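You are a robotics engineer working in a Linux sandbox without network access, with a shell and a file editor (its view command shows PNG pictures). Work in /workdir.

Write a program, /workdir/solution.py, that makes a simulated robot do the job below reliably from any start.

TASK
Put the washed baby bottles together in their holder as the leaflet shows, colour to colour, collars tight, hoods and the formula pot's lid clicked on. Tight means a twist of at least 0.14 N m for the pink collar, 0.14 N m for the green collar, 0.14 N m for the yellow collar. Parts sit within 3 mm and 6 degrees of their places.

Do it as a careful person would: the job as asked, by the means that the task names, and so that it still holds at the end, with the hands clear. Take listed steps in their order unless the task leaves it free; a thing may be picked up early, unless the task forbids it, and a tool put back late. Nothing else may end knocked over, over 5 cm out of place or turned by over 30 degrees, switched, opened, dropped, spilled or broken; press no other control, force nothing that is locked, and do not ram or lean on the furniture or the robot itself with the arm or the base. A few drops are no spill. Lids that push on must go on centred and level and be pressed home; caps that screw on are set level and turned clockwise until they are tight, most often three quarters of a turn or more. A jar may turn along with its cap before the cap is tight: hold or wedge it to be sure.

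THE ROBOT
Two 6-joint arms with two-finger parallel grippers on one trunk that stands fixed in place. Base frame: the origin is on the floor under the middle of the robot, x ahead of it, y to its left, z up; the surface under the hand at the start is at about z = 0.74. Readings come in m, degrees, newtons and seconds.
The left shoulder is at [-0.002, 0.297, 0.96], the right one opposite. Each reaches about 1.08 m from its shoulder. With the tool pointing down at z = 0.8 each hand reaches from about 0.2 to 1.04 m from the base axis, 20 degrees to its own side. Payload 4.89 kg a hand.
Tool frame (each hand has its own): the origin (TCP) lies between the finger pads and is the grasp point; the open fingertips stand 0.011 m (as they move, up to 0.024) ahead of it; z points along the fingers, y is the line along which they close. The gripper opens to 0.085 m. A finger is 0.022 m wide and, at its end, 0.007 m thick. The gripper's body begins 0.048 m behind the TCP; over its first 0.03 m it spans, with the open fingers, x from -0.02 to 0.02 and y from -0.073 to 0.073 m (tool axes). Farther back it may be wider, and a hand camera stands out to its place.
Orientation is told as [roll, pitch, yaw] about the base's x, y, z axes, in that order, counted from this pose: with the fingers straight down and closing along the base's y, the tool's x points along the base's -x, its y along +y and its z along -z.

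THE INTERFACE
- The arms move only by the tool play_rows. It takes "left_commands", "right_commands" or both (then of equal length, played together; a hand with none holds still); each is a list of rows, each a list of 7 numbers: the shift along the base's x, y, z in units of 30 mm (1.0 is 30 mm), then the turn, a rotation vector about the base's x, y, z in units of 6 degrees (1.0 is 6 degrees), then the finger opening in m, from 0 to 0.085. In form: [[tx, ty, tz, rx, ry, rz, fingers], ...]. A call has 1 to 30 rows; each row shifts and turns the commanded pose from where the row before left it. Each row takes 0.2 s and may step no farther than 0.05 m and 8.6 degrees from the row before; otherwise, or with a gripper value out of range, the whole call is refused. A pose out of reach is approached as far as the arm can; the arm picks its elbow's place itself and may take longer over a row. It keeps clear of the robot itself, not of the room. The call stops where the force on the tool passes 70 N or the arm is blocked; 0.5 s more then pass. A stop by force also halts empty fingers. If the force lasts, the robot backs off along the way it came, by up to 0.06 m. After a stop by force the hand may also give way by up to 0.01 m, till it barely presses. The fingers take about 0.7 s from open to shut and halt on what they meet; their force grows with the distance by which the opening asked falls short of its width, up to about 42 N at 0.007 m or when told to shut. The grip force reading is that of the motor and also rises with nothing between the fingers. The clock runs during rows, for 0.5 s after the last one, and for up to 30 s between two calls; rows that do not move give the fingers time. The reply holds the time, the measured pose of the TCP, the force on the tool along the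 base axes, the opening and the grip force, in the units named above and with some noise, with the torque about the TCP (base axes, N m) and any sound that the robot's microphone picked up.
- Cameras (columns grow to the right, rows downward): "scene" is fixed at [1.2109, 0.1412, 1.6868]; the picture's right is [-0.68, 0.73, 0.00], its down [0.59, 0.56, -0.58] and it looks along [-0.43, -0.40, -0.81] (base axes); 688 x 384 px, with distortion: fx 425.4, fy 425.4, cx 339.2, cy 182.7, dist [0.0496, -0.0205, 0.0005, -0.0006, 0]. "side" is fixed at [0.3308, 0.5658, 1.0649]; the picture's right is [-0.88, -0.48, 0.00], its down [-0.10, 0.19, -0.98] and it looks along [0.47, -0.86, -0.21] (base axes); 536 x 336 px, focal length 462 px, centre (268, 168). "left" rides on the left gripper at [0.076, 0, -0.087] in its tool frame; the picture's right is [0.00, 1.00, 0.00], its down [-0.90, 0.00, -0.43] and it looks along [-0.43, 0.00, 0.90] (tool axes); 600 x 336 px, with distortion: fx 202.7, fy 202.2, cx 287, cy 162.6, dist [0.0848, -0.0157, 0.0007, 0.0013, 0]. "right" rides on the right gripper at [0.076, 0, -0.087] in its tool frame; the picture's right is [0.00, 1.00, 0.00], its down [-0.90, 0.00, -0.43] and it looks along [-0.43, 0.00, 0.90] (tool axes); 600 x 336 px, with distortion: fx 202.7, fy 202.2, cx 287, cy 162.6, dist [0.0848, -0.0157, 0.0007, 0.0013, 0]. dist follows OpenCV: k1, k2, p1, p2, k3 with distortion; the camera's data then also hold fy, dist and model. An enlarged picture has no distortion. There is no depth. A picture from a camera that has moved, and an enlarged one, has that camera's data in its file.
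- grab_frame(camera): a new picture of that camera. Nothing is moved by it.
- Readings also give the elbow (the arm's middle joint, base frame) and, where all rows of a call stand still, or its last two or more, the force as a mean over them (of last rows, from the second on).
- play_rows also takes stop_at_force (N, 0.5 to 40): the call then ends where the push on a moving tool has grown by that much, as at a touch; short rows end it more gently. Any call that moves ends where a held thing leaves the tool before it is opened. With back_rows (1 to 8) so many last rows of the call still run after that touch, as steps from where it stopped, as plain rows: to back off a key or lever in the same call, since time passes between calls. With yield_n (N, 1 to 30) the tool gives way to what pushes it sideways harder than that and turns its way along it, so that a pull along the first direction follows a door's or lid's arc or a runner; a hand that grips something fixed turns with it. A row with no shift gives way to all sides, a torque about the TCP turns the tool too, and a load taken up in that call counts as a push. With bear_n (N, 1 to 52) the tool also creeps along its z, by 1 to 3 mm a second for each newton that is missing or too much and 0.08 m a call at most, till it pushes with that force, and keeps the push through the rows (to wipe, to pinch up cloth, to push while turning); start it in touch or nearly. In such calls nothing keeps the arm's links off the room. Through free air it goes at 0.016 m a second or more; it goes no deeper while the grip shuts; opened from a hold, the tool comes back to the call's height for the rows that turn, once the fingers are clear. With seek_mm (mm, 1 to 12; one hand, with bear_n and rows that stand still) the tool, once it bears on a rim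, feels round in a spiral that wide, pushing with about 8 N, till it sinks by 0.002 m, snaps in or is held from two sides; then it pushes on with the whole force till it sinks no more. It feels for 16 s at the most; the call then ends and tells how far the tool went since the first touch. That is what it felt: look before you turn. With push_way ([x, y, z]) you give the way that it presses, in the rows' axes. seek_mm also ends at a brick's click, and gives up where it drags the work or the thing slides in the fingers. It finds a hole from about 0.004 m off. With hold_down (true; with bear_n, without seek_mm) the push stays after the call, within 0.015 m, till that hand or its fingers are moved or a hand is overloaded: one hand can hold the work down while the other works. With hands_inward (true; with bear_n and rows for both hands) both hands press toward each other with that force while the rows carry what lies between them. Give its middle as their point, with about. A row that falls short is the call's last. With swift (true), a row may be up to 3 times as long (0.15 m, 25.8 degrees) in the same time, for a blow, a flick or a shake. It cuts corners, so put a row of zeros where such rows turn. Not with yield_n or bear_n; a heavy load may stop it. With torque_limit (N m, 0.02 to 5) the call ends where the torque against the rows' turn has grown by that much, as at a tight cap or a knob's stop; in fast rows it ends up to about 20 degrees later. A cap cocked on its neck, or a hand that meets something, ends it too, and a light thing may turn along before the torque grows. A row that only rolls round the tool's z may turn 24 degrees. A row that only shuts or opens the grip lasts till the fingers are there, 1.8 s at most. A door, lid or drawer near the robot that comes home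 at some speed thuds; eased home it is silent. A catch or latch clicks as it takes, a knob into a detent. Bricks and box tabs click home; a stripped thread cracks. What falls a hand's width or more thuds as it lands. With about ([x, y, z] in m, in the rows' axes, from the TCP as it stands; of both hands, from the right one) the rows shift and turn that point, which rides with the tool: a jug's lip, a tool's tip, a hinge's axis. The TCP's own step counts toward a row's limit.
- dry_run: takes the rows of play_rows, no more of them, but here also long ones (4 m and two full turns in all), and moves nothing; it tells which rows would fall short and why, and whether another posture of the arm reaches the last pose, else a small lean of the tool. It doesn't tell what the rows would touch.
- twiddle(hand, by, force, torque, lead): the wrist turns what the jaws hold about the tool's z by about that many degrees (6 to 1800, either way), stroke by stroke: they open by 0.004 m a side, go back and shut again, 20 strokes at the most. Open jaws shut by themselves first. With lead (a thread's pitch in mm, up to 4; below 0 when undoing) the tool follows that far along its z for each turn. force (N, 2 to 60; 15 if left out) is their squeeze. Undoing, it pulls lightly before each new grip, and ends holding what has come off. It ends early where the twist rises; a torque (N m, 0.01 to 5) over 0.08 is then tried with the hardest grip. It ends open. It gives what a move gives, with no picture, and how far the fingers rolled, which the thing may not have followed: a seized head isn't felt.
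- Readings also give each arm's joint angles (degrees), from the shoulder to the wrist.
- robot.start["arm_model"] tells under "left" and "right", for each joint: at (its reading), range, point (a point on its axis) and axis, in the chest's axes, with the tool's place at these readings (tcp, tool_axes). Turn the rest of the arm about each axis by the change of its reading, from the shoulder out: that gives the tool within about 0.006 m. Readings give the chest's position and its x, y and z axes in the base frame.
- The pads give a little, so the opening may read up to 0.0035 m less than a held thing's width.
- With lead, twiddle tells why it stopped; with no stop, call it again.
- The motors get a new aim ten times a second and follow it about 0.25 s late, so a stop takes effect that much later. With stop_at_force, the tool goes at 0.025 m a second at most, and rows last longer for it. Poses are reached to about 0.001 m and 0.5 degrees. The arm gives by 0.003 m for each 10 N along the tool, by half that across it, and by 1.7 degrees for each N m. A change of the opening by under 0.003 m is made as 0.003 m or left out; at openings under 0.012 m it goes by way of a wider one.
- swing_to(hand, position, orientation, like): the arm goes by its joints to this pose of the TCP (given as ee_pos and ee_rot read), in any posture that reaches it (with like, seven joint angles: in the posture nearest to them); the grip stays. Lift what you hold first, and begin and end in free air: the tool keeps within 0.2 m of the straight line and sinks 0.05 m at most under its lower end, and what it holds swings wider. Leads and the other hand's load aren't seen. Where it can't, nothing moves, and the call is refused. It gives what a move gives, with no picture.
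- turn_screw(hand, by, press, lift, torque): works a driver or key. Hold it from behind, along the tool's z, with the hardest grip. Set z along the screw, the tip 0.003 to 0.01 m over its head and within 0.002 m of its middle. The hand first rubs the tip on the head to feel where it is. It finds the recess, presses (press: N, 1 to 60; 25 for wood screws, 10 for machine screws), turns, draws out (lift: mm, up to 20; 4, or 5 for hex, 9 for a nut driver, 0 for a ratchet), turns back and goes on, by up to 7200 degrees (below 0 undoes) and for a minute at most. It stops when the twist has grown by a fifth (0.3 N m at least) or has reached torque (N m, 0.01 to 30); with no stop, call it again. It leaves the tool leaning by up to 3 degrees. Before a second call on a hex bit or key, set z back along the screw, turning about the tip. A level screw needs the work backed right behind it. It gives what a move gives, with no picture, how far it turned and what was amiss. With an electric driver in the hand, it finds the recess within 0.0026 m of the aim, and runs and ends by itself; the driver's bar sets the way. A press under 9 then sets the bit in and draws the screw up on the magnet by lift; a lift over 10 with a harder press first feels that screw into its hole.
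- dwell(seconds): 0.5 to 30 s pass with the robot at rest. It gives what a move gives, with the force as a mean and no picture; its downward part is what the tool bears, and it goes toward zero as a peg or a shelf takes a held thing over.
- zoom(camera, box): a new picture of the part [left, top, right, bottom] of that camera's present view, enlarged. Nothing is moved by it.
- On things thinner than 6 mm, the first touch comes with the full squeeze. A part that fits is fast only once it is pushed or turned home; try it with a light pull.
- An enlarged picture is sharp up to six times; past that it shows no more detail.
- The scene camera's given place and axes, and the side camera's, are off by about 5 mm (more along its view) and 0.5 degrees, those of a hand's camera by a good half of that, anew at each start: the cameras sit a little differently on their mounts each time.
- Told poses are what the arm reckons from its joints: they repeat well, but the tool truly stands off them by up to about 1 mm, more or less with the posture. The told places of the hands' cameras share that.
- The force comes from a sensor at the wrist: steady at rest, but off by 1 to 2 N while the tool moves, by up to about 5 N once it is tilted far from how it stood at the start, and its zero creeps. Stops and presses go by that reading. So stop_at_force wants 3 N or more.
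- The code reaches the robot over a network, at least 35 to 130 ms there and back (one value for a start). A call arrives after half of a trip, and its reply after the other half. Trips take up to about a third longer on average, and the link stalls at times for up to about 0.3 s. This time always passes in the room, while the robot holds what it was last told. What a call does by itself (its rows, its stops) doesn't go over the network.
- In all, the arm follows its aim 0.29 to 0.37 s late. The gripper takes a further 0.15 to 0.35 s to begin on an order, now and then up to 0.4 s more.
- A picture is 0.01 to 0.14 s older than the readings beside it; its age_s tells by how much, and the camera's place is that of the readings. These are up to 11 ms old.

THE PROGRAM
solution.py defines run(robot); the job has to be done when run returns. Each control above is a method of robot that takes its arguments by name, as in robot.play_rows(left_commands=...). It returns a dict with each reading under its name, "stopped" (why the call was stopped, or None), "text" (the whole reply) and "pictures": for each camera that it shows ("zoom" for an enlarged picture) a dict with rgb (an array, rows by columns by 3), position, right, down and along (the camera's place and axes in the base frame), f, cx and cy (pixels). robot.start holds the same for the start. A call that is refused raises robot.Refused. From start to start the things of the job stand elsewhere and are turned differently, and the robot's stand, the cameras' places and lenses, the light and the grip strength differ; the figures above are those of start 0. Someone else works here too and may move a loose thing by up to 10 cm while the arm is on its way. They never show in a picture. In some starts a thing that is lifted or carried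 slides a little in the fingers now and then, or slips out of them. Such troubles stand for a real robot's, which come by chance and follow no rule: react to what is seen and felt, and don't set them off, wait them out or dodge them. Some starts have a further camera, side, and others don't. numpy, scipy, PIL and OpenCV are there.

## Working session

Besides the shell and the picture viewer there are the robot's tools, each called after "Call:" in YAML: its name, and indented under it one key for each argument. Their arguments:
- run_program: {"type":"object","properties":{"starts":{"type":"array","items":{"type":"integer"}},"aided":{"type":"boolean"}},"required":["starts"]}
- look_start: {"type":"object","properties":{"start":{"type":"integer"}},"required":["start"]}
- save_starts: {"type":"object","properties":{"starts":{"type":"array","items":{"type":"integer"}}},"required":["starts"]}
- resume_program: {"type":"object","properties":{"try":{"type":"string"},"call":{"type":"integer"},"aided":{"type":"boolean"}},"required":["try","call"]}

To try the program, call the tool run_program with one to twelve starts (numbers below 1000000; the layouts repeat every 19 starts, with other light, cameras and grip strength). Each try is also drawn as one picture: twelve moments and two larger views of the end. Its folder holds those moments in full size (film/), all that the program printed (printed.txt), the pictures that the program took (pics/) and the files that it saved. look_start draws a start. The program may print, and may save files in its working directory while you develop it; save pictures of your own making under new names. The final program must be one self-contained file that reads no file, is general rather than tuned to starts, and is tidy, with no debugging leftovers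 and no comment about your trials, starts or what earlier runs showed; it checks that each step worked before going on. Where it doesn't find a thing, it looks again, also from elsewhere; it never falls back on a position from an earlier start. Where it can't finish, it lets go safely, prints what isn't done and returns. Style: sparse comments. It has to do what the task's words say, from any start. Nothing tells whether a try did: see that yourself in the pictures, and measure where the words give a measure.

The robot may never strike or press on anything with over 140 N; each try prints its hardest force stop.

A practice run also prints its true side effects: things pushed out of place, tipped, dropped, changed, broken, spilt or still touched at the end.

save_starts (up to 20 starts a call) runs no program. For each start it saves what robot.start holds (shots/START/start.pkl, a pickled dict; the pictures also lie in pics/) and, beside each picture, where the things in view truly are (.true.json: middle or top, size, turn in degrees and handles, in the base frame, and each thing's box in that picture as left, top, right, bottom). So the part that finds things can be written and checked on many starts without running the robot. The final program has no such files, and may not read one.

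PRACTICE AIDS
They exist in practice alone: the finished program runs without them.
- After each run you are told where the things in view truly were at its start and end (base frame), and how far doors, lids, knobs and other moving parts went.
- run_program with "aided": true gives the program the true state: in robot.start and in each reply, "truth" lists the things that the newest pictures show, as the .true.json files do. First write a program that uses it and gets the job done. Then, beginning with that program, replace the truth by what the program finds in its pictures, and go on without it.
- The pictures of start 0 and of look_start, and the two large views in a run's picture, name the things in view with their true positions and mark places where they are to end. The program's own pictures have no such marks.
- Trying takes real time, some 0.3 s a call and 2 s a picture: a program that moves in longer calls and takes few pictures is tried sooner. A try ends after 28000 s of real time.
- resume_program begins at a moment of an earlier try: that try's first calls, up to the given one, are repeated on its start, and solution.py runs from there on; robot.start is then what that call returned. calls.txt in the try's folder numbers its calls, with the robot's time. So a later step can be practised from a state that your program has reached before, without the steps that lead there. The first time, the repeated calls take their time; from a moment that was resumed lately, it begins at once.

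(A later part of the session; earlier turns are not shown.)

View /workdir/v/a.png

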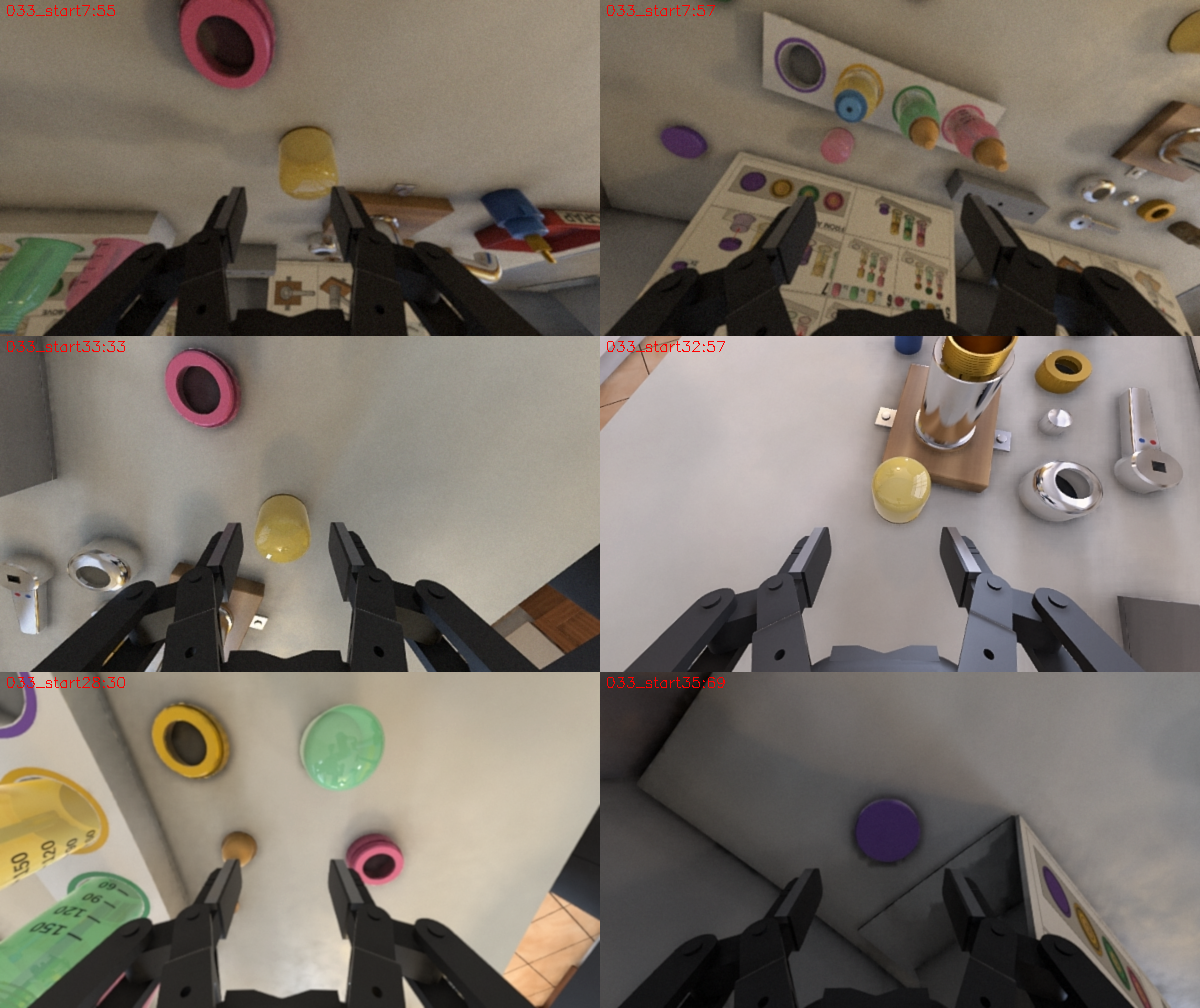

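```bash
cd /workdir; ls; wc -l src/*.py dbg.py mk.py; cat src/a.py
```

```text
__pycache__
cam.py
dbg.py
dev.py
dv.py
e1.py
e2.py
e3.py
e4.py
e5.py
e6.py
e7.py
e8.py
ec.py
ed.py
mk.py
p1.py
p2.py
p3.py
p4.py
p5.py
p6.py
p7.py
p8.py
pics
runs
shots
solution.py
src
src_027
src_030
src_031
src_033
st.py
start0
t1.py
t10.py
t11.py
t12.py
t13.py
t14.py
t15.py
t16.py
t17.py
t18.py
t19.py
t2.py
t20.py
t21.py
t22.py
t23.py
t24.py
t25.py
t26.py
t27.py
t28.py
t29.py
t3.py
t30.py
t31.py
t32.py
t33.py
t34.py
t35.py
t36.py
t37.py
t38.py
t39.py
t4.py
t40.py
t41.py
t42.py
t43.py
t44.py
t45.py
t46.py
t47.py
t48.py
t49.py
t5.py
t50.py
t51.py
t6.py
t7.py
t8.py
t9.py
tile.py
truth.py
v
x1.py
   246 src/a.py
   350 src/b.py
   441 src/c.py
    26 src/cam0.py
   107 src/core0.py
   612 src/d.py
    98 src/fit0.py
    75 dbg.py
     8 mk.py
  1963 total
"""Puts the baby bottles and the formula pot together in their holder."""
from collections import Counter, namedtuple
from copy import copy
from itertools import chain, islice, product

import cv2
import numpy as np
from scipy.ndimage import map_coordinates
from scipy.spatial.transform import Rotation

TABLE = 0.74
UP = np.array([0.0, 0.0, 1.0])

# Outlines of the parts: (radius, height) from the foot up.
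PROFILES = {
    'bottle': [(0.0225, 0), (0.025, 0.0025), (0.025, 0.084), (0.0235, 0.089), (0.0172, 0.097), (0.0172, 0.11)],
    'tube': [(0.003, 0), (0.004, 0.002), (0.004, 0.066), (0.0135, 0.078), (0.0135, 0.08), (0.017, 0.08),
             (0.017, 0.083), (0.0108, 0.083), (0.0108, 0.092), (0.0098, 0.093)],
    'teat': [(0.0165, 0), (0.0165, 0.003), (0.013, 0.003), (0.013, 0.011), (0.0118, 0.017), (0.009, 0.0215),
             (0.0055, 0.026), (0.005, 0.029), (0.0056, 0.033), (0.0036, 0.038)],
    'collar': [(0.023, 0), (0.023, 0.012), (0.0208, 0.012), (0.0208, 0.019), (0.02, 0.02)],
    'hood': [(0.0235, 0), (0.0235, 0.037), (0.0222, 0.042), (0.018, 0.046)],
    'pot': [(0.023, 0), (0.025, 0.002), (0.025, 0.062)],
    'lid': [(0.027, 0), (0.027, 0.012), (0.026, 0.013)],
    'ring': [(0.0313, 0), (0.0313, 0.0001)],
}
# How far down a part the fingers reach, and its width there.
BITES = {'bottle': (0.054, 0.05), 'tube': (0.072, 0.033), 'teat': (0.005, 0.026), 'collar': (0.003, 0.048),
         'hood': (0.014, 0.048), 'pot': (0.035, 0.05), 'lid': (0.002, 0.054)}
# Height of each part's foot over the table once it is fitted.
SEATS = {'bottle': 0.006, 'tube': 0.036, 'teat': 0.119, 'collar': 0.105, 'hood': 0.117, 'pot': 0.006, 'lid': 0.06}
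CARRIERS = {'teat': 'tube', 'collar': 'teat', 'hood': 'collar'}
WELLS = {'pink': 0.12, 'green': 0.04, 'yellow': -0.04, 'purple': -0.12}
# How far from upright, in degrees, a part lies on its side, and how far it may lean and still fall upright.
LYING = {'tube': 80.5, 'teat': 110}
RIGHTING = {'bottle': 12, 'teat': 30, 'collar': 35, 'hood': 25, 'pot': 25, 'lid': 35}
HOLDER = np.array([0.086, 0.33, 0.0323])
RACK, RACK_HOLES = np.array([0.045, 0.169, 0.045]), (-0.062, 0, 0.062)
OWN_COLOURS = {'tube': 'blue', 'teat': 'amber'}
STEPS = [(kind, well) for kind in ('bottle', 'tube', 'teat', 'collar', 'hood')
         for well in ('pink', 'green', 'yellow')] + [('pot', 'purple'), ('lid', 'purple')]

# The workplace, counted from the holder's middle: boxes as x0, x1, y0, y1, height.
WALLS = [(-1.5, 0.6, -0.7, -0.425, 2), (0.38, 0.6, -0.7, 1.5, 2)]
TAP_BOARD = (-0.125, -0.025, 0.385, 0.53, 0.015)
CLUTTER = [TAP_BOARD, (-0.102, -0.048, 0.423, 0.477, 0.1),
           (-0.087, -0.057, 0.45, 0.6, 0.085), (0.018, 0.068, 0.39, 0.44, 0.025), (0.015, 0.075, 0.47, 0.67, 0.05),
           (0.105, 0.135, 0.42, 0.55, 0.02), (-0.16, -0.12, 0.555, 0.595, 0.06), (-0.4, -0.1, 0.63, 0.9, 0.04)]
LEAFLETS = [(-0.21, 0.21), (0.328, 0.747)]
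LEAFLET_FEET, LEAFLET_LEAN, LEAFLET_LENGTH = np.arange(0.15, 0.19, 0.002), np.radians(30), 0.31
TABLE_EDGES = np.array([[-0.4, -0.42], [0.37, 0.56]])


class Trouble(Exception):
    """A step did not go as it should."""


# ---------------------------------------------------------------- geometry

def rot(axis, angle):
    angle = np.asarray(angle, float)
    i, j = (axis + 1) % 3, (axis + 2) % 3
    R = np.zeros(angle.shape + (3, 3))
    R[..., axis, axis] = 1
    R[..., i, i] = R[..., j, j] = np.cos(angle)
    R[..., j, i], R[..., i, j] = np.sin(angle), -np.sin(angle)
    return R


def turn(vector):
    return Rotation.from_rotvec(vector).as_matrix()


def rotvec(R):
    return Rotation.from_matrix(R).as_rotvec()


def pose(point, R=np.eye(3)):
    point = np.asarray(point, float)
    T = np.zeros(np.broadcast_shapes(point.shape[:-1], R.shape[:-2]) + (4, 4))
    T[..., :3, :3], T[..., :3, 3], T[..., 3, 3] = R, point, 1
    return T


def shifted(T, shift):
    return pose(T[..., :3, 3] + shift, T[..., :3, :3])


def backed(T, distance):
    return shifted(T, -distance * T[..., :3, 2])


def turned(T, R, centre):
    return pose(centre + R @ (T[:3, 3] - centre), R @ T[:3, :3])


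def apply(T, points):
    return points @ np.swapaxes(T[..., :3, :3], -1, -2) + T[..., None, :3, 3]


def between(A, B):
    return B[:3, 3] - A[:3, 3], rotvec(B[:3, :3] @ A[:3, :3].T)


def norm(v):
    return np.linalg.norm(v, axis=-1)


def box(frame, x0, x1, y0, y1, height):
    return frame @ pose([(x0 + x1) / 2, (y0 + y1) / 2, 0]), np.array([(x1 - x0) / 2, (y1 - y0) / 2, height])


def gap(points, solids):
    """Distance to the nearest solid. A solid is a pose and half sizes: three for a box, two for a cylinder."""
    nearest = np.ones(points.shape[:-1])
    for T, half in solids:
        d = (points - T[:3, 3]) @ T[:3, :3]
        over = [np.abs(d[..., k]) for k in range(3)] if len(half) == 3 else \
            [np.hypot(d[..., 0], d[..., 1]), np.abs(d[..., 2])]
        over = [o - h for o, h in zip(over, half)]
        outside = np.sqrt(sum(np.maximum(o, 0) ** 2 for o in over))
        nearest = np.minimum(nearest, outside + np.minimum(np.max(over, 0), 0))
    return nearest


class Part:
    """A round part. Its frame has its origin at the foot, z along the axis and y level."""

    def __init__(self, kind, colour, foot, axis=UP, hidden=0.0):
        self.kind, self.colour, self.hidden, self.certainty = kind, colour, hidden, 0.0
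        self.radius, self.length = np.max(PROFILES[kind], axis=0)
        self.move(foot, axis)

    def move(self, foot, axis):
        self.foot, self.axis = np.array(foot, float), np.array(axis, float)
        self.heading = np.arctan2(axis[1], axis[0])
        self.tilt = np.arctan2(np.hypot(axis[0], axis[1]), axis[2])
        self.frame = pose(foot, rot(2, self.heading) @ rot(1, self.tilt))
        self.middle = self.at(self.length / 2)

    def at(self, height):
        return self.foot + self.axis * height

    def copy(self, shift=0.0):
        return Part(self.kind, self.colour, self.foot + shift, self.axis, self.hidden)

    def carried(self, T):
        return Part(self.kind, self.colour, T[:3, :3] @ self.foot + T[:3, 3], T[:3, :3] @ self.axis, self.hidden)

    def profile(self):
        """The outline of what shows; the hidden length at the foot is left out."""
        profile = np.array(PROFILES[self.kind], float)
        first = (np.interp(self.hidden, profile[:, 1], profile[:, 0]), self.hidden)
        return np.array([first] + [p for p in profile if p[1] > self.hidden])

    def solids(self):
        spans = {'tube': [(0.004, 0, 0.07), (0.017, 0.07, 0.093)], 'teat': [(0.0165, 0, 0.02), (0.007, 0.02, 0.038)]}
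        return [(shifted(self.frame, self.axis * (low + high) / 2), np.array([radius, (high - low) / 2]))
                for radius, low, high in spans.get(self.kind, [(self.radius, 0, self.length)])]

    def spheres(self):
        if self.kind == 'tube':
            return np.array([(0, 0, z, 0.006) for z in np.arange(0.004, 0.07, 0.01)] + [(0, 0, 0.082, 0.017)])
        r = min(0.012, self.length / 2)
        return np.array([((self.radius - r) * np.cos(a), (self.radius - r) * np.sin(a), z, r + 0.001)
                         for z in np.linspace(r, self.length - r, int(self.length / 0.02) + 1)
                         for a in np.arange(8) * np.pi / 4])


def resting(kind, colour, spot, tilt=0, heading=0.0):
    """A part that rests on the table with its middle over the spot, its axis tilted by so many degrees."""
    part = Part(kind, colour, np.zeros(3), rot(2, heading) @ rot(1, np.radians(tilt)) @ UP)
    lowest = (np.array(PROFILES[kind]) @ [-np.sin(part.tilt), np.cos(part.tilt)]).min()
    return part.copy(np.append(spot[:2] - part.middle[:2], TABLE - lowest))


# ---------------------------------------------------------------- the arms

MIRROR = {'right': np.array([1.0, 1, 1]), 'left': np.array([1.0, -1, 1])}
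SHOULDER = np.array([0.06, -0.42, 0.96])
UPPER_ARM, FOREARM, WRIST_1, WRIST_2, WRIST_3 = 0.425, 0.392, 0.134, 0.1, 0.242
JOINT_RANGE = np.radians([[-100, -60, 8, -50, 20, -168], [100, 106, 156, 262, 160, 168]])
FLANGE = np.array([[-1.0, 0, 0], [0, 0, 1], [0, 1, 0]])
CAMERA = np.array([0.076, 0, -0.087])


def tool_axes(yaw, slant=0.0):
    """Fingers down, slanted towards the heading yaw, with the camera on the other side."""
    return rot(2, yaw) @ rot(1, -np.asarray(slant, float)) @ np.diag([-1.0, 1, -1])


def forward(hand, q):
    """The tool's pose, and spheres (centres, radii) round the arm's links."""
    m = MIRROR[hand]
    R1 = rot(2, q[..., 0])
    R2 = R1 @ rot(1, q[..., 1])
    R3 = R2 @ rot(1, q[..., 2])
    R4 = R3 @ rot(1, -q[..., 3])
    R = R4 @ rot(0, -q[..., 4]) @ rot(1, q[..., 5]) @ FLANGE
    inward, fore = R1[..., 1], R3[..., 2]
    elbow = SHOULDER + UPPER_ARM * R2[..., 2]
    first = elbow + FOREARM * fore
    second = first + WRIST_1 * inward
    third = second + WRIST_2 * R4[..., 0]
    links = [(elbow + 0.03 * inward, 0.07), (elbow + 0.15 * inward, 0.075), (first - 0.012 * inward, 0.053),
             (first + 0.06 * inward, 0.048), (second - 0.015 * R4[..., 0], 0.055), (third, 0.05),
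             (third - 0.02 * R[..., 2], 0.053)] + [(first - d * fore, 0.052) for d in (0.06, 0.13, 0.2, 0.28)]
    T = pose((third + WRIST_3 * R[..., 2]) * m, m[:, None] * R * m)
    return T, np.stack([c * m for c, _ in links], -2), np.array([r for _, r in links])


def inverse(hand, T):
    """Joint angles with the elbow up; NaN where the pose is out of reach."""
    m = MIRROR[hand]
    R = m[:, None] * T[..., :3, :3] * m
    wrist = T[..., :3, 3] * m - WRIST_3 * R[..., 2] - SHOULDER
    out = np.hypot(wrist[..., 0], wrist[..., 1])
    with np.errstate(invalid='ignore'):
        q1 = np.arctan2(wrist[..., 1], wrist[..., 0]) - np.arcsin(WRIST_1 / out)
        R = rot(2, -q1) @ R
        q5 = np.arccos(np.clip(R[..., 1, 2], -1, 1))
        pitch = np.arctan2(-R[..., 0, 2], -R[..., 2, 2])
        r = np.sqrt(out ** 2 - WRIST_1 ** 2) - WRIST_2 * np.cos(pitch)
        z = wrist[..., 2] + WRIST_2 * np.sin(pitch)
        q3 = np.arccos((r * r + z * z - UPPER_ARM ** 2 - FOREARM ** 2) / (2 * UPPER_ARM * FOREARM))
        q2 = np.arctan2(r, z) - np.arctan2(FOREARM * np.sin(q3), UPPER_ARM + FOREARM * np.cos(q3))
        roll = rot(0, q5) @ rot(1, -pitch) @ R @ FLANGE.T
        q = np.stack([q1, q2, q3, q2 + q3 - pitch, q5, np.arctan2(roll[..., 0, 2], roll[..., 0, 0])], -1)
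        return np.where(((q >= JOINT_RANGE[0]) & (q <= JOINT_RANGE[1])).all(-1, keepdims=True), q, np.nan)


def fingertip(opening):
    """How far the fingertips stand ahead of the TCP."""
    return np.sqrt(0.0575 ** 2 - (opening / 2 - 0.0055) ** 2) - 0.033


def gripper_spheres(opening):
    """Spheres (x, y, z, radius) round the gripper in the tool frame; those of the pads come first."""
    y, tip = opening / 2, fingertip(opening)
    finger = [(0.006, y + 0.0035, tip - 0.005, 0.0055), (0.006, y + 0.004, tip - 0.015, 0.0065),
              (0.006, y + 0.007, tip - 0.028, 0.009), (0.008, y + 0.012, tip - 0.042, 0.012),
              (0.006, y + 0.022, tip - 0.052, 0.012), (0.005, y / 2 + 0.041, tip - 0.068, 0.013),
              (0.005, y / 5 + 0.051, tip - 0.091, 0.014)]
    body = [(0, 0.018, -0.069, 0.022), (0, -0.018, -0.069, 0.022), (0, 0, -0.112, 0.04), (0, 0, -0.145, 0.043),
            (0, 0, -0.19, 0.046), (0.081, 0, -0.092, 0.021), (0.052, 0, -0.105, 0.018), (-0.04, 0, -0.097, 0.023)]
    return np.array([(i * a, j * b, z, r) for a, b, z, r in finger for i in (1, -1) for j in (1, -1)] + body)
```

```bash
cd /workdir; cat src/b.py
```

```text
# ---------------------------------------------------------------- seeing

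CHROMA = np.array([[0.866, -0.866, 0], [0.5, 0.5, -1]], np.float32)
# Hue, its spread and the least saturation, once the table is taken as white.
COLOURS = {'pink': (1, 36, 0.14), 'amber': (66, 22, 0.27), 'yellow': (78, 20, 0.27), 'green': (171, 42, 0.14),
           'blue': (242, 20, 0.25), 'purple': (286, 22, 0.2)}
# Collars are deeper in colour than this, the other parts of their colour paler.
DEEP = {'pink': 0.335, 'green': 0.35, 'yellow': 0.515, 'amber': 0.52}


class View:
    def __init__(self, picture, mount=np.eye(4), white=None):
        rgb = np.asarray(picture['rgb'], np.float32)
        self.size = np.array(rgb.shape[1::-1])
        u, _, v = np.linalg.svd(np.array([picture['right'], picture['down'], picture['along']], float).T)
        self.told = pose(picture['position'], u @ v)
        self.focal = np.array([picture['f'], picture.get('fy', picture['f'])], float)
        self.centre = np.array([picture['cx'], picture['cy']], float)
        self.lens = np.array(picture.get('dist', np.zeros(5)), float)
        self.open = np.ones(rgb.shape[:2], np.uint8)
        self.remount(mount)
        self.white = self.table_colour(rgb) if white is None else white
        self.image = rgb / self.white.astype(np.float32)
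        self.chroma = self.image @ CHROMA.T

    def table_colour(self, rgb):
        x, y = np.meshgrid(np.arange(0.45, 0.8, 0.006), np.arange(-0.55, 0.2, 0.006))
        points = np.c_[x.ravel(), y.ravel(), np.full(x.size, TABLE)]
        pixels = np.stack([self.sample(rgb[..., k], points) for k in range(3)], -1)
        pixels = pixels[pixels.min(1) > 0] if pixels.any() else rgb.reshape(-1, 3) + 1
        pixels = pixels[pixels.mean(1) >= 0.6 * np.percentile(pixels.mean(1), 80)]
        white = np.median(pixels, 0)
        for _ in range(3):
            off = norm((pixels / white) @ CHROMA.T)
            white = np.median(pixels[off <= np.percentile(off, 70)], 0)
        return white

    def remount(self, mount):
        T = self.told @ mount
        self.eye, self.axes = T[:3, 3], T[:3, :3]

    def project(self, points):
        c = (points - self.eye) @ self.axes
        x, y = (np.clip(c[..., k] / np.maximum(c[..., 2], 1e-3), -2.2, 2.2) for k in (0, 1))
        k1, k2, p1, p2 = self.lens[:4]
        r = np.minimum(x * x + y * y, 3.2)
        radial = 1 + k1 * r + k2 * r * r
        return np.stack([x * radial + 2 * p1 * x * y + p2 * (r + 2 * x * x),
                         y * radial + p1 * (r + 2 * y * y) + 2 * p2 * x * y], -1) * self.focal + self.centre

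    def onto(self, pixel, height):
        flat = cv2.undistortPoints(((pixel - self.centre) / self.focal).reshape(1, 1, 2), np.eye(3), self.lens)
        ray = self.axes @ np.append(flat.ravel(), 1)
        return self.eye + ray * (height - self.eye[2]) / min(ray[2], -1e-3)

    def sample(self, image, points):
        uv = self.project(points)
        return map_coordinates(image, [uv[..., 1], uv[..., 0]], order=1, cval=0)

    def pixel(self, point):
        return norm(point - self.eye) / self.focal[0]

    def cover(self, centres, radii):
        """Marks what the given spheres hide."""
        ring = np.array([[np.cos(a), np.sin(a), 0] for a in np.arange(12) * np.pi / 6]) @ self.axes.T
        for centre, radius in zip(centres, radii):
            if (centre - self.eye) @ self.axes[:, 2] > 1.5 * radius:
                cv2.fillConvexPoly(self.open, self.project(centre + radius * ring).astype(np.int32), 0)

    def without(self, parts):
        """The same view, blind where these parts are."""
        view = copy(self)
        view.open = self.open * (1 - self.silhouette(parts))
        return view

    def silhouette(self, parts):
        mask = np.zeros_like(self.open)
        for part in parts:
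            mask |= paint(project_circles(self, part), self.size)
        return cv2.dilate(mask, np.ones((5, 5)))

    def tint(self, colour):
        hue = np.radians(COLOURS[colour][0])
        return self.chroma @ np.float32([np.cos(hue), np.sin(hue)]), self.chroma @ np.float32([-np.sin(hue), np.cos(hue)])

    def segment(self):
        chroma = cv2.GaussianBlur(self.chroma, (0, 0), 0.7)
        hue, strength = np.degrees(np.arctan2(chroma[..., 1], chroma[..., 0])), norm(chroma)
        self.saturation = strength / (cv2.GaussianBlur(self.image.max(-1), (0, 0), 0.7) + 0.02)
        self.masks = {}
        for colour, (middle, spread, least) in COLOURS.items():
            mask = (np.abs((hue - middle + 180) % 360 - 180) < spread) & (self.saturation > least) & (strength > 0.06)
            self.masks[colour] = cv2.morphologyEx(mask.astype(np.uint8) * self.open, cv2.MORPH_CLOSE, np.ones((3, 3)))
        self.unexplained = self.open.copy()

    def filling(self, part):
        """The share of the part's silhouette that shows its colour."""
        self.segment()
        inside = paint(project_circles(self, part), self.size) * self.open
        return (inside * self.masks[part.colour]).sum() / (inside.sum() + 1)

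    def hide(self, T, half, colours=COLOURS):
        """Behind a block nothing can be told, except where one of the colours shows in front of it."""
        corners = apply(T, half * np.array([(x, y, z) for x in (-1, 1) for y in (-1, 0, 1) for z in (0, 1)]))
        if ((corners - self.eye) @ self.axes[:, 2]).min() > 0.02:
            block = cv2.fillConvexPoly(np.zeros_like(self.open), cv2.convexHull(self.project(corners).astype(np.int32)), 1)
            self.unexplained[block > sum(self.masks[colour] for colour in colours)] = 0

    def explain(self, parts):
        self.unexplained[self.silhouette(parts) > 0] = 0


def project_circles(view, part):
    a = np.arange(24) * np.pi / 12
    r, z = part.profile().T[:, :, None]
    return view.project(apply(part.frame, np.stack([r * np.cos(a), r * np.sin(a), z + 0 * a], -1)))


def paint(circles, size):
    mask = np.zeros(size[::-1], np.uint8)
    circles = (circles * 8).astype(np.int32)
    for a, b in zip(circles[:-1], circles[1:]):
        cv2.fillConvexPoly(mask, cv2.convexHull(np.r_[a, b]), 1, shift=3)
    return mask


def window(image, low, high, stride):
    out = np.zeros((high - low)[::-1] * stride, np.float32)
    low, high = low * stride, high * stride
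    a, b = np.maximum(low, 0), np.minimum(high, image.shape[::-1])
    if (b > a).all():
        out[a[1] - low[1]:b[1] - low[1], a[0] - low[0]:b[0] - low[0]] = image[a[1]:b[1], a[0]:b[0]]
    return np.ascontiguousarray(out[::stride, ::stride])


def match(view, part, search=2):
    """Slides the part's silhouette over its colour: the best score, the share in sight, the part moved there."""
    circles = project_circles(view, part)
    if (circles.max((0, 1)) < 0).any() or (circles.min((0, 1)) > view.size).any() or np.ptp(circles, axis=(0, 1)).max() > 400:
        return 0.0, 0.0, part
    stride = max(1, int(np.ptp(circles, axis=(0, 1)).min() / 18), search // 8)
    circles, search, cell = circles / stride, -(-search // stride), stride * view.pixel(part.middle)
    band = int(max(2, 0.005 / cell))
    low, high = circles.min((0, 1)).astype(int) - band - 1, circles.max((0, 1)).astype(int) + band + 2
    inner = paint(circles - low, high - low).astype(np.float32)
    outer = cv2.dilate(inner, cv2.getStructuringElement(cv2.MORPH_ELLIPSE, (2 * band + 1,) * 2)) - inner
    if part.kind in ('collar', 'bottle'):
        bore = circles[-1 if (view.eye - part.middle) @ part.axis > 0 else 0] - low
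        cv2.fillConvexPoly(inner, np.round(bore.mean(0) + 0.75 * (bore - bore.mean(0))).astype(np.int32), 0)
    known = window(view.unexplained, low - search, high + search, stride)
    colour = window(view.masks[part.colour], low - search, high + search, stride) * known
    filled, seen, spilt, around = (cv2.matchTemplate(image, template, cv2.TM_CCORR)
                                   for template in (inner, outer) for image in (colour, known))
    share = np.abs(seen) / max(inner.sum(), 1)
    score = filled / (seen + 1) - spilt / (around + 1)
    row, column = np.unravel_index(np.argmax(score * np.sqrt(share)), score.shape)
    shift, best = np.array([column, row]) - search, float(score[row, column])
    inside = inner * colour[row:row + inner.shape[0], column:column + inner.shape[1]] > 0
    if part.colour in DEEP and inside.any():
        deeper = np.median(window(view.saturation, low + shift, high + shift, stride)[inside]) - DEEP[part.colour]
        best -= np.clip(5 * (-deeper if part.kind == 'collar' else deeper), 0, 0.3)
    moved = view.onto(view.project(part.middle) + shift * stride, part.middle[2])
    return best, float(share[row, column]), part.copy(moved - part.middle)


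def outline(view, part):
    """Points on the part's outer silhouette, with their outward normals."""
    eye = (view.eye - part.foot) @ part.frame[:3, :3]
    profile = np.r_[[[0, part.hidden]], part.profile(), [[0, part.length]]]
    step = np.diff(profile, axis=0)
    normal = np.c_[step[:, 1], -step[:, 0]] / norm(step)[:, None]
    bearing = np.arctan2(eye[1], eye[0])
    facing = (profile[:-1, 0] * normal[:, 0] - normal[:, 1] * (eye[2] - profile[:-1, 1])) / \
        (normal[:, 0] * norm(eye[:2]) + 1e-12)
    half = np.arccos(np.clip(facing, -1, 1))
    points, normals = [], []
    for k, (r, z) in enumerate(profile[:-1]):
        if abs(facing[k]) < 1:
            n = int(norm(step[k]) / 0.0015) + 1
            side = profile[k] + np.outer((np.arange(n) + 0.5) / n, step[k])
            for a in (bearing - half[k], bearing + half[k]):
                spread = np.array([[np.cos(a), np.sin(a), 0], [0, 0, 1]])
                points.append(side @ spread)
                normals.append(np.tile(normal[k] @ spread, (n, 1)))
        if k > (part.hidden > 0) and step[k - 1, 0] * step[k, 1] > step[k - 1, 1] * step[k, 0]:
            a = np.linspace(-np.pi, np.pi, int(r * 4000), endpoint=False)
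            a = a[(np.abs(a) < half[k]) != (np.abs(a) < half[k - 1])] + bearing
            radial = np.c_[np.cos(a), np.sin(a), 0 * a]
            rim = r * radial + z * UP
            across = np.cross(np.cross(UP, radial), rim - eye)
            out, up = normal[k] + normal[k - 1]
            across *= np.sign((across * (out * radial + up * UP)).sum(1))[:, None]
            points.append(rim)
            normals.append(across / (norm(across)[:, None] + 1e-12))
    points, normals = apply(part.frame, np.concatenate(points)), np.concatenate(normals) @ part.frame[:3, :3].T
    free = (1 - paint(project_circles(view, part), view.size)) * view.open
    beside = view.sample(free, points + max(0.0012, 1.8 * view.pixel(part.middle)) * normals) > 0
    return points[beside], normals[beside]


def edges(view, part, reach):
    """Outline points, their normals, how far out the colour really ends there, and how many were tried."""
    points, normals = outline(view, part)
    step, flank = max(0.6 * view.pixel(part.middle), 0.0002), 3
    n = int(reach / step) + flank + 2
    t = np.arange(-n, n + 1) * step
    lines = points[:, None] + normals[:, None] * t[:, None]
    along, across = (view.sample(image, lines) for image in view.tint(part.colour))
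    along = np.maximum(along, 0)
    drop = (along[:, :-2] - along[:, 2:])[:, flank - 1:len(t) - flank - 1]
    first = np.argmax(drop * np.exp(-0.5 * (t[flank:-flank] / reach) ** 2), 1)
    row = np.arange(len(points))
    ramp = along[row[:, None], first[:, None] + np.arange(2 * flank + 1)]
    inside, outside = ramp[:, :1], ramp[:, -1:]
    level = np.clip((ramp - outside) / np.maximum(inside - outside, 1e-3), 0.25, 0.75) * 2 - 0.5
    offsets = t[first] + (level.sum(1) - 0.5) * step
    good = (inside[:, 0] > 0.1) & (outside[:, 0] < 0.45 * inside[:, 0])
    good &= np.abs(across[row, first]) < 0.6 * inside[:, 0]
    good &= view.sample(view.open, lines[row, first + 2 * flank]) > 0
    return points[good], normals[good], offsets[good], len(points)


def robust_step(J, offsets, scale, so_far, sigma):
    """Least squares that shrugs off strays and keeps the summed steps within about sigma."""
    J, x = J * sigma / scale, np.zeros(len(sigma))
    for _ in range(8):
        weight = 1 / (1 + (J @ x - offsets / scale) ** 2)
        x = np.linalg.solve((J.T * weight) @ J + np.eye(len(x)), (J.T * weight) @ offsets / scale - so_far / sigma)
    return x * sigma


def fit(views, part, sigma, axes=np.eye(3), pivot=0.0, reaches=(0.006, 0.004, 0.002, 0.0012)):
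    """Lays the part's outline on its edges, by shifts and turns along axes. Gives it and the share that fits."""
    part, sigma, total = part.copy(), np.append(np.maximum(sigma, 1e-6), 5e-5), np.zeros(7)
    for reach in reaches:
        found = [edges(view, part, reach) for view in views]
        points, normals, offsets = (np.concatenate([f[k] for f in found]) for k in range(3))
        if len(points) < 12:
            return part, 0.0
        centre = part.at(pivot)
        J = np.c_[normals @ axes, np.cross(points - centre, normals) @ axes, np.ones(len(points))]
        x = robust_step(J, offsets, reach / 4, total, sigma)
        total[:6] += x[:6]
        axis = turn(axes @ x[3:6]) @ part.axis
        part.move(centre + axes @ x[:3] - pivot * axis, axis)
    near = max(0.0006, 0.5 * views[0].pixel(part.middle))
    return part, (np.abs(J @ x - offsets) < near).sum() / sum(f[3] for f in found)


def fit_resting(views, part, reaches=(0.008, 0.005, 0.003, 0.002, 0.0012)):
    pivot = 0.0815 if part.kind == 'tube' else part.length / 2
    if abs(part.axis[2]) > 0.9:
        return fit(views, part, [0.01, 0.01, 0, 0, 0, 0], pivot=pivot, reaches=reaches)
    part = resting(part.kind, part.colour, part.middle, np.degrees(part.tilt), part.heading)
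    return fit(views, part, [0.01, 0.01, 0.0005, 0, 0, 0.3], rot(2, part.heading), pivot, reaches)


def vent_hole(views, tube):
    """Where the dark hole in the top of an upright vent tube is; None if it does not show."""
    disc = np.mgrid[-0.006:0.006:25j, -0.006:0.006:25j, 0:0:1j].reshape(3, -1).T
    disc = tube.at(tube.length) + disc[norm(disc) < 0.006]
    light = [view.sample(view.image.max(-1), disc) for view in views if view.sample(view.open, disc).all()]
    dark = sum(np.maximum(0.65 - layer / np.percentile(layer, 60), 0) for layer in light)
    return dark @ disc / dark.sum() if np.sum(dark) > 2 else None


def rings(holder):
    return [Part('ring', colour, apply(holder, np.array([[0, y, HOLDER[2]]]))[0]) for colour, y in WELLS.items()]


CELL = 0.0025
GRID = np.stack(np.meshgrid(np.arange(0.3, 1.15, CELL), np.arange(-0.75, 0.5, CELL), [TABLE], indexing='ij'), -1)[:, :, 0]
RADII = np.hypot(*np.mgrid[-17:18, -17:18]) * CELL


def contrast(layer, on, beside):
    return cv2.filter2D(layer, -1, (on / on.sum() - beside / beside.sum()).astype(np.float32))


def best_row(maps, places, widest):
    """The pose at which marks at these places along y show best in their maps, and how well (0 to 1)."""
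    best = (None, -1.0)
    for yaw in np.radians(np.arange(-widest, widest + 1, 1.5)):
        score = np.mean([np.roll(layer, (round(d * np.sin(yaw) / CELL), round(-d * np.cos(yaw) / CELL)), (0, 1))
                         for layer, d in zip(maps, places)], 0)
        i = np.unravel_index(np.argmax(score), score.shape)
        if score[i] > best[1]:
            best = (pose(GRID[i], rot(2, yaw)), score[i])
    return best


def spot_holder(views):
    on, beside = np.abs(RADII - 0.029) < 0.003, np.abs(np.abs(RADII - 0.029) - 0.009) < 0.003
    maps = []
    for colour in WELLS:
        tints = (view.tint(colour) for view in views)
        layers = [view.sample(np.clip((along - np.abs(across)) / 0.12, 0, 1), GRID + UP * HOLDER[2])
                  for view, (along, across) in zip(views, tints)]
        maps.append(np.max([contrast(layer, on, beside) for layer in layers], 0))
    return best_row(maps, WELLS.values(), 40)


def spot_rack(views):
    """Finds the tube rack by its three dark holes."""
    total, count = 0, 1
    for view in views:
        grey, seen = (view.sample(image, GRID + UP * RACK[2]) for image in (view.image.max(-1), view.open))
        seen = cv2.erode(seen, np.ones((11, 11)))
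        spot = contrast(np.clip(1 - grey / 0.6, 0, 1), RADII < 0.003, np.abs(RADII - 0.01) < 0.003)
        total, count = total + seen * spot, count + seen
    return best_row([total / count] * 3, RACK_HOLES, 90)


def spot_leaflet(views, room, y0, y1):
    """How far behind the holder a leaflet stands: where the views agree best on its print."""
    y, up = np.meshgrid(np.arange(y0 + 0.02, y1 - 0.02, 0.004), np.arange(0.03, 0.28, 0.004))
    face = np.c_[up.ravel() * np.sin(LEAFLET_LEAN), y.ravel(), up.ravel() * np.cos(LEAFLET_LEAN)]
    points = apply(room, face + LEAFLET_FEET[:, None, None] * [1, 0, 0])
    prints = []
    for view in views:
        fine, coarse = (cv2.GaussianBlur(view.image[..., 1], (0, 0), blur) for blur in (1, 6))
        prints.append(view.sample(np.clip(fine - coarse, -0.1, 0.1) * cv2.erode(view.open, np.ones((15, 15))), points))
    return LEAFLET_FEET[np.argmax((np.sum(prints, 0) ** 2 - np.sum(np.square(prints), 0)).sum(1))]


def fit_holder(views, holder, mount, find_holder=True, find_mount=False):
    """The holder's pose and the camera's mount from the holder's rings, and the share of the rings that fits."""
    sigma = np.r_[np.array([0.02, 0.02, 0.1]) * find_holder, np.repeat([0.003, 0.005], 3) * find_mount, 0.0003] + 1e-7
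    total = np.zeros(10)
    for reach in (0.008, 0.006, 0.004, 0.002, 0.0015, 0.0012):
        J, offsets, tried = [], [], 1
        for view in views:
            for ring in rings(holder):
                points, normals, offset, count = edges(view, ring, reach)
                J.append(np.c_[normals[:, :2], np.cross(points - holder[:3, 3], normals)[:, 2], -normals @ view.axes,
                               -np.cross(points - view.eye, normals) @ view.axes, np.ones(len(points))])
                offsets.append(offset)
                tried += count
        J, offsets = np.concatenate(J), np.concatenate(offsets)
        if len(J) < 30:
            return holder, mount, 0.0
        x = robust_step(J, offsets, reach / 4, total, sigma)
        total[:9] += x[:9]
        holder = pose(holder[:3, 3] + [x[0], x[1], 0], rot(2, x[2]) @ holder[:3, :3])
        mount = mount @ pose(x[3:6], turn(x[6:9]))
        for view in views:
            view.remount(mount)
    return holder, mount, (np.abs(J @ x - offsets) < 0.0007).sum() / tried
```

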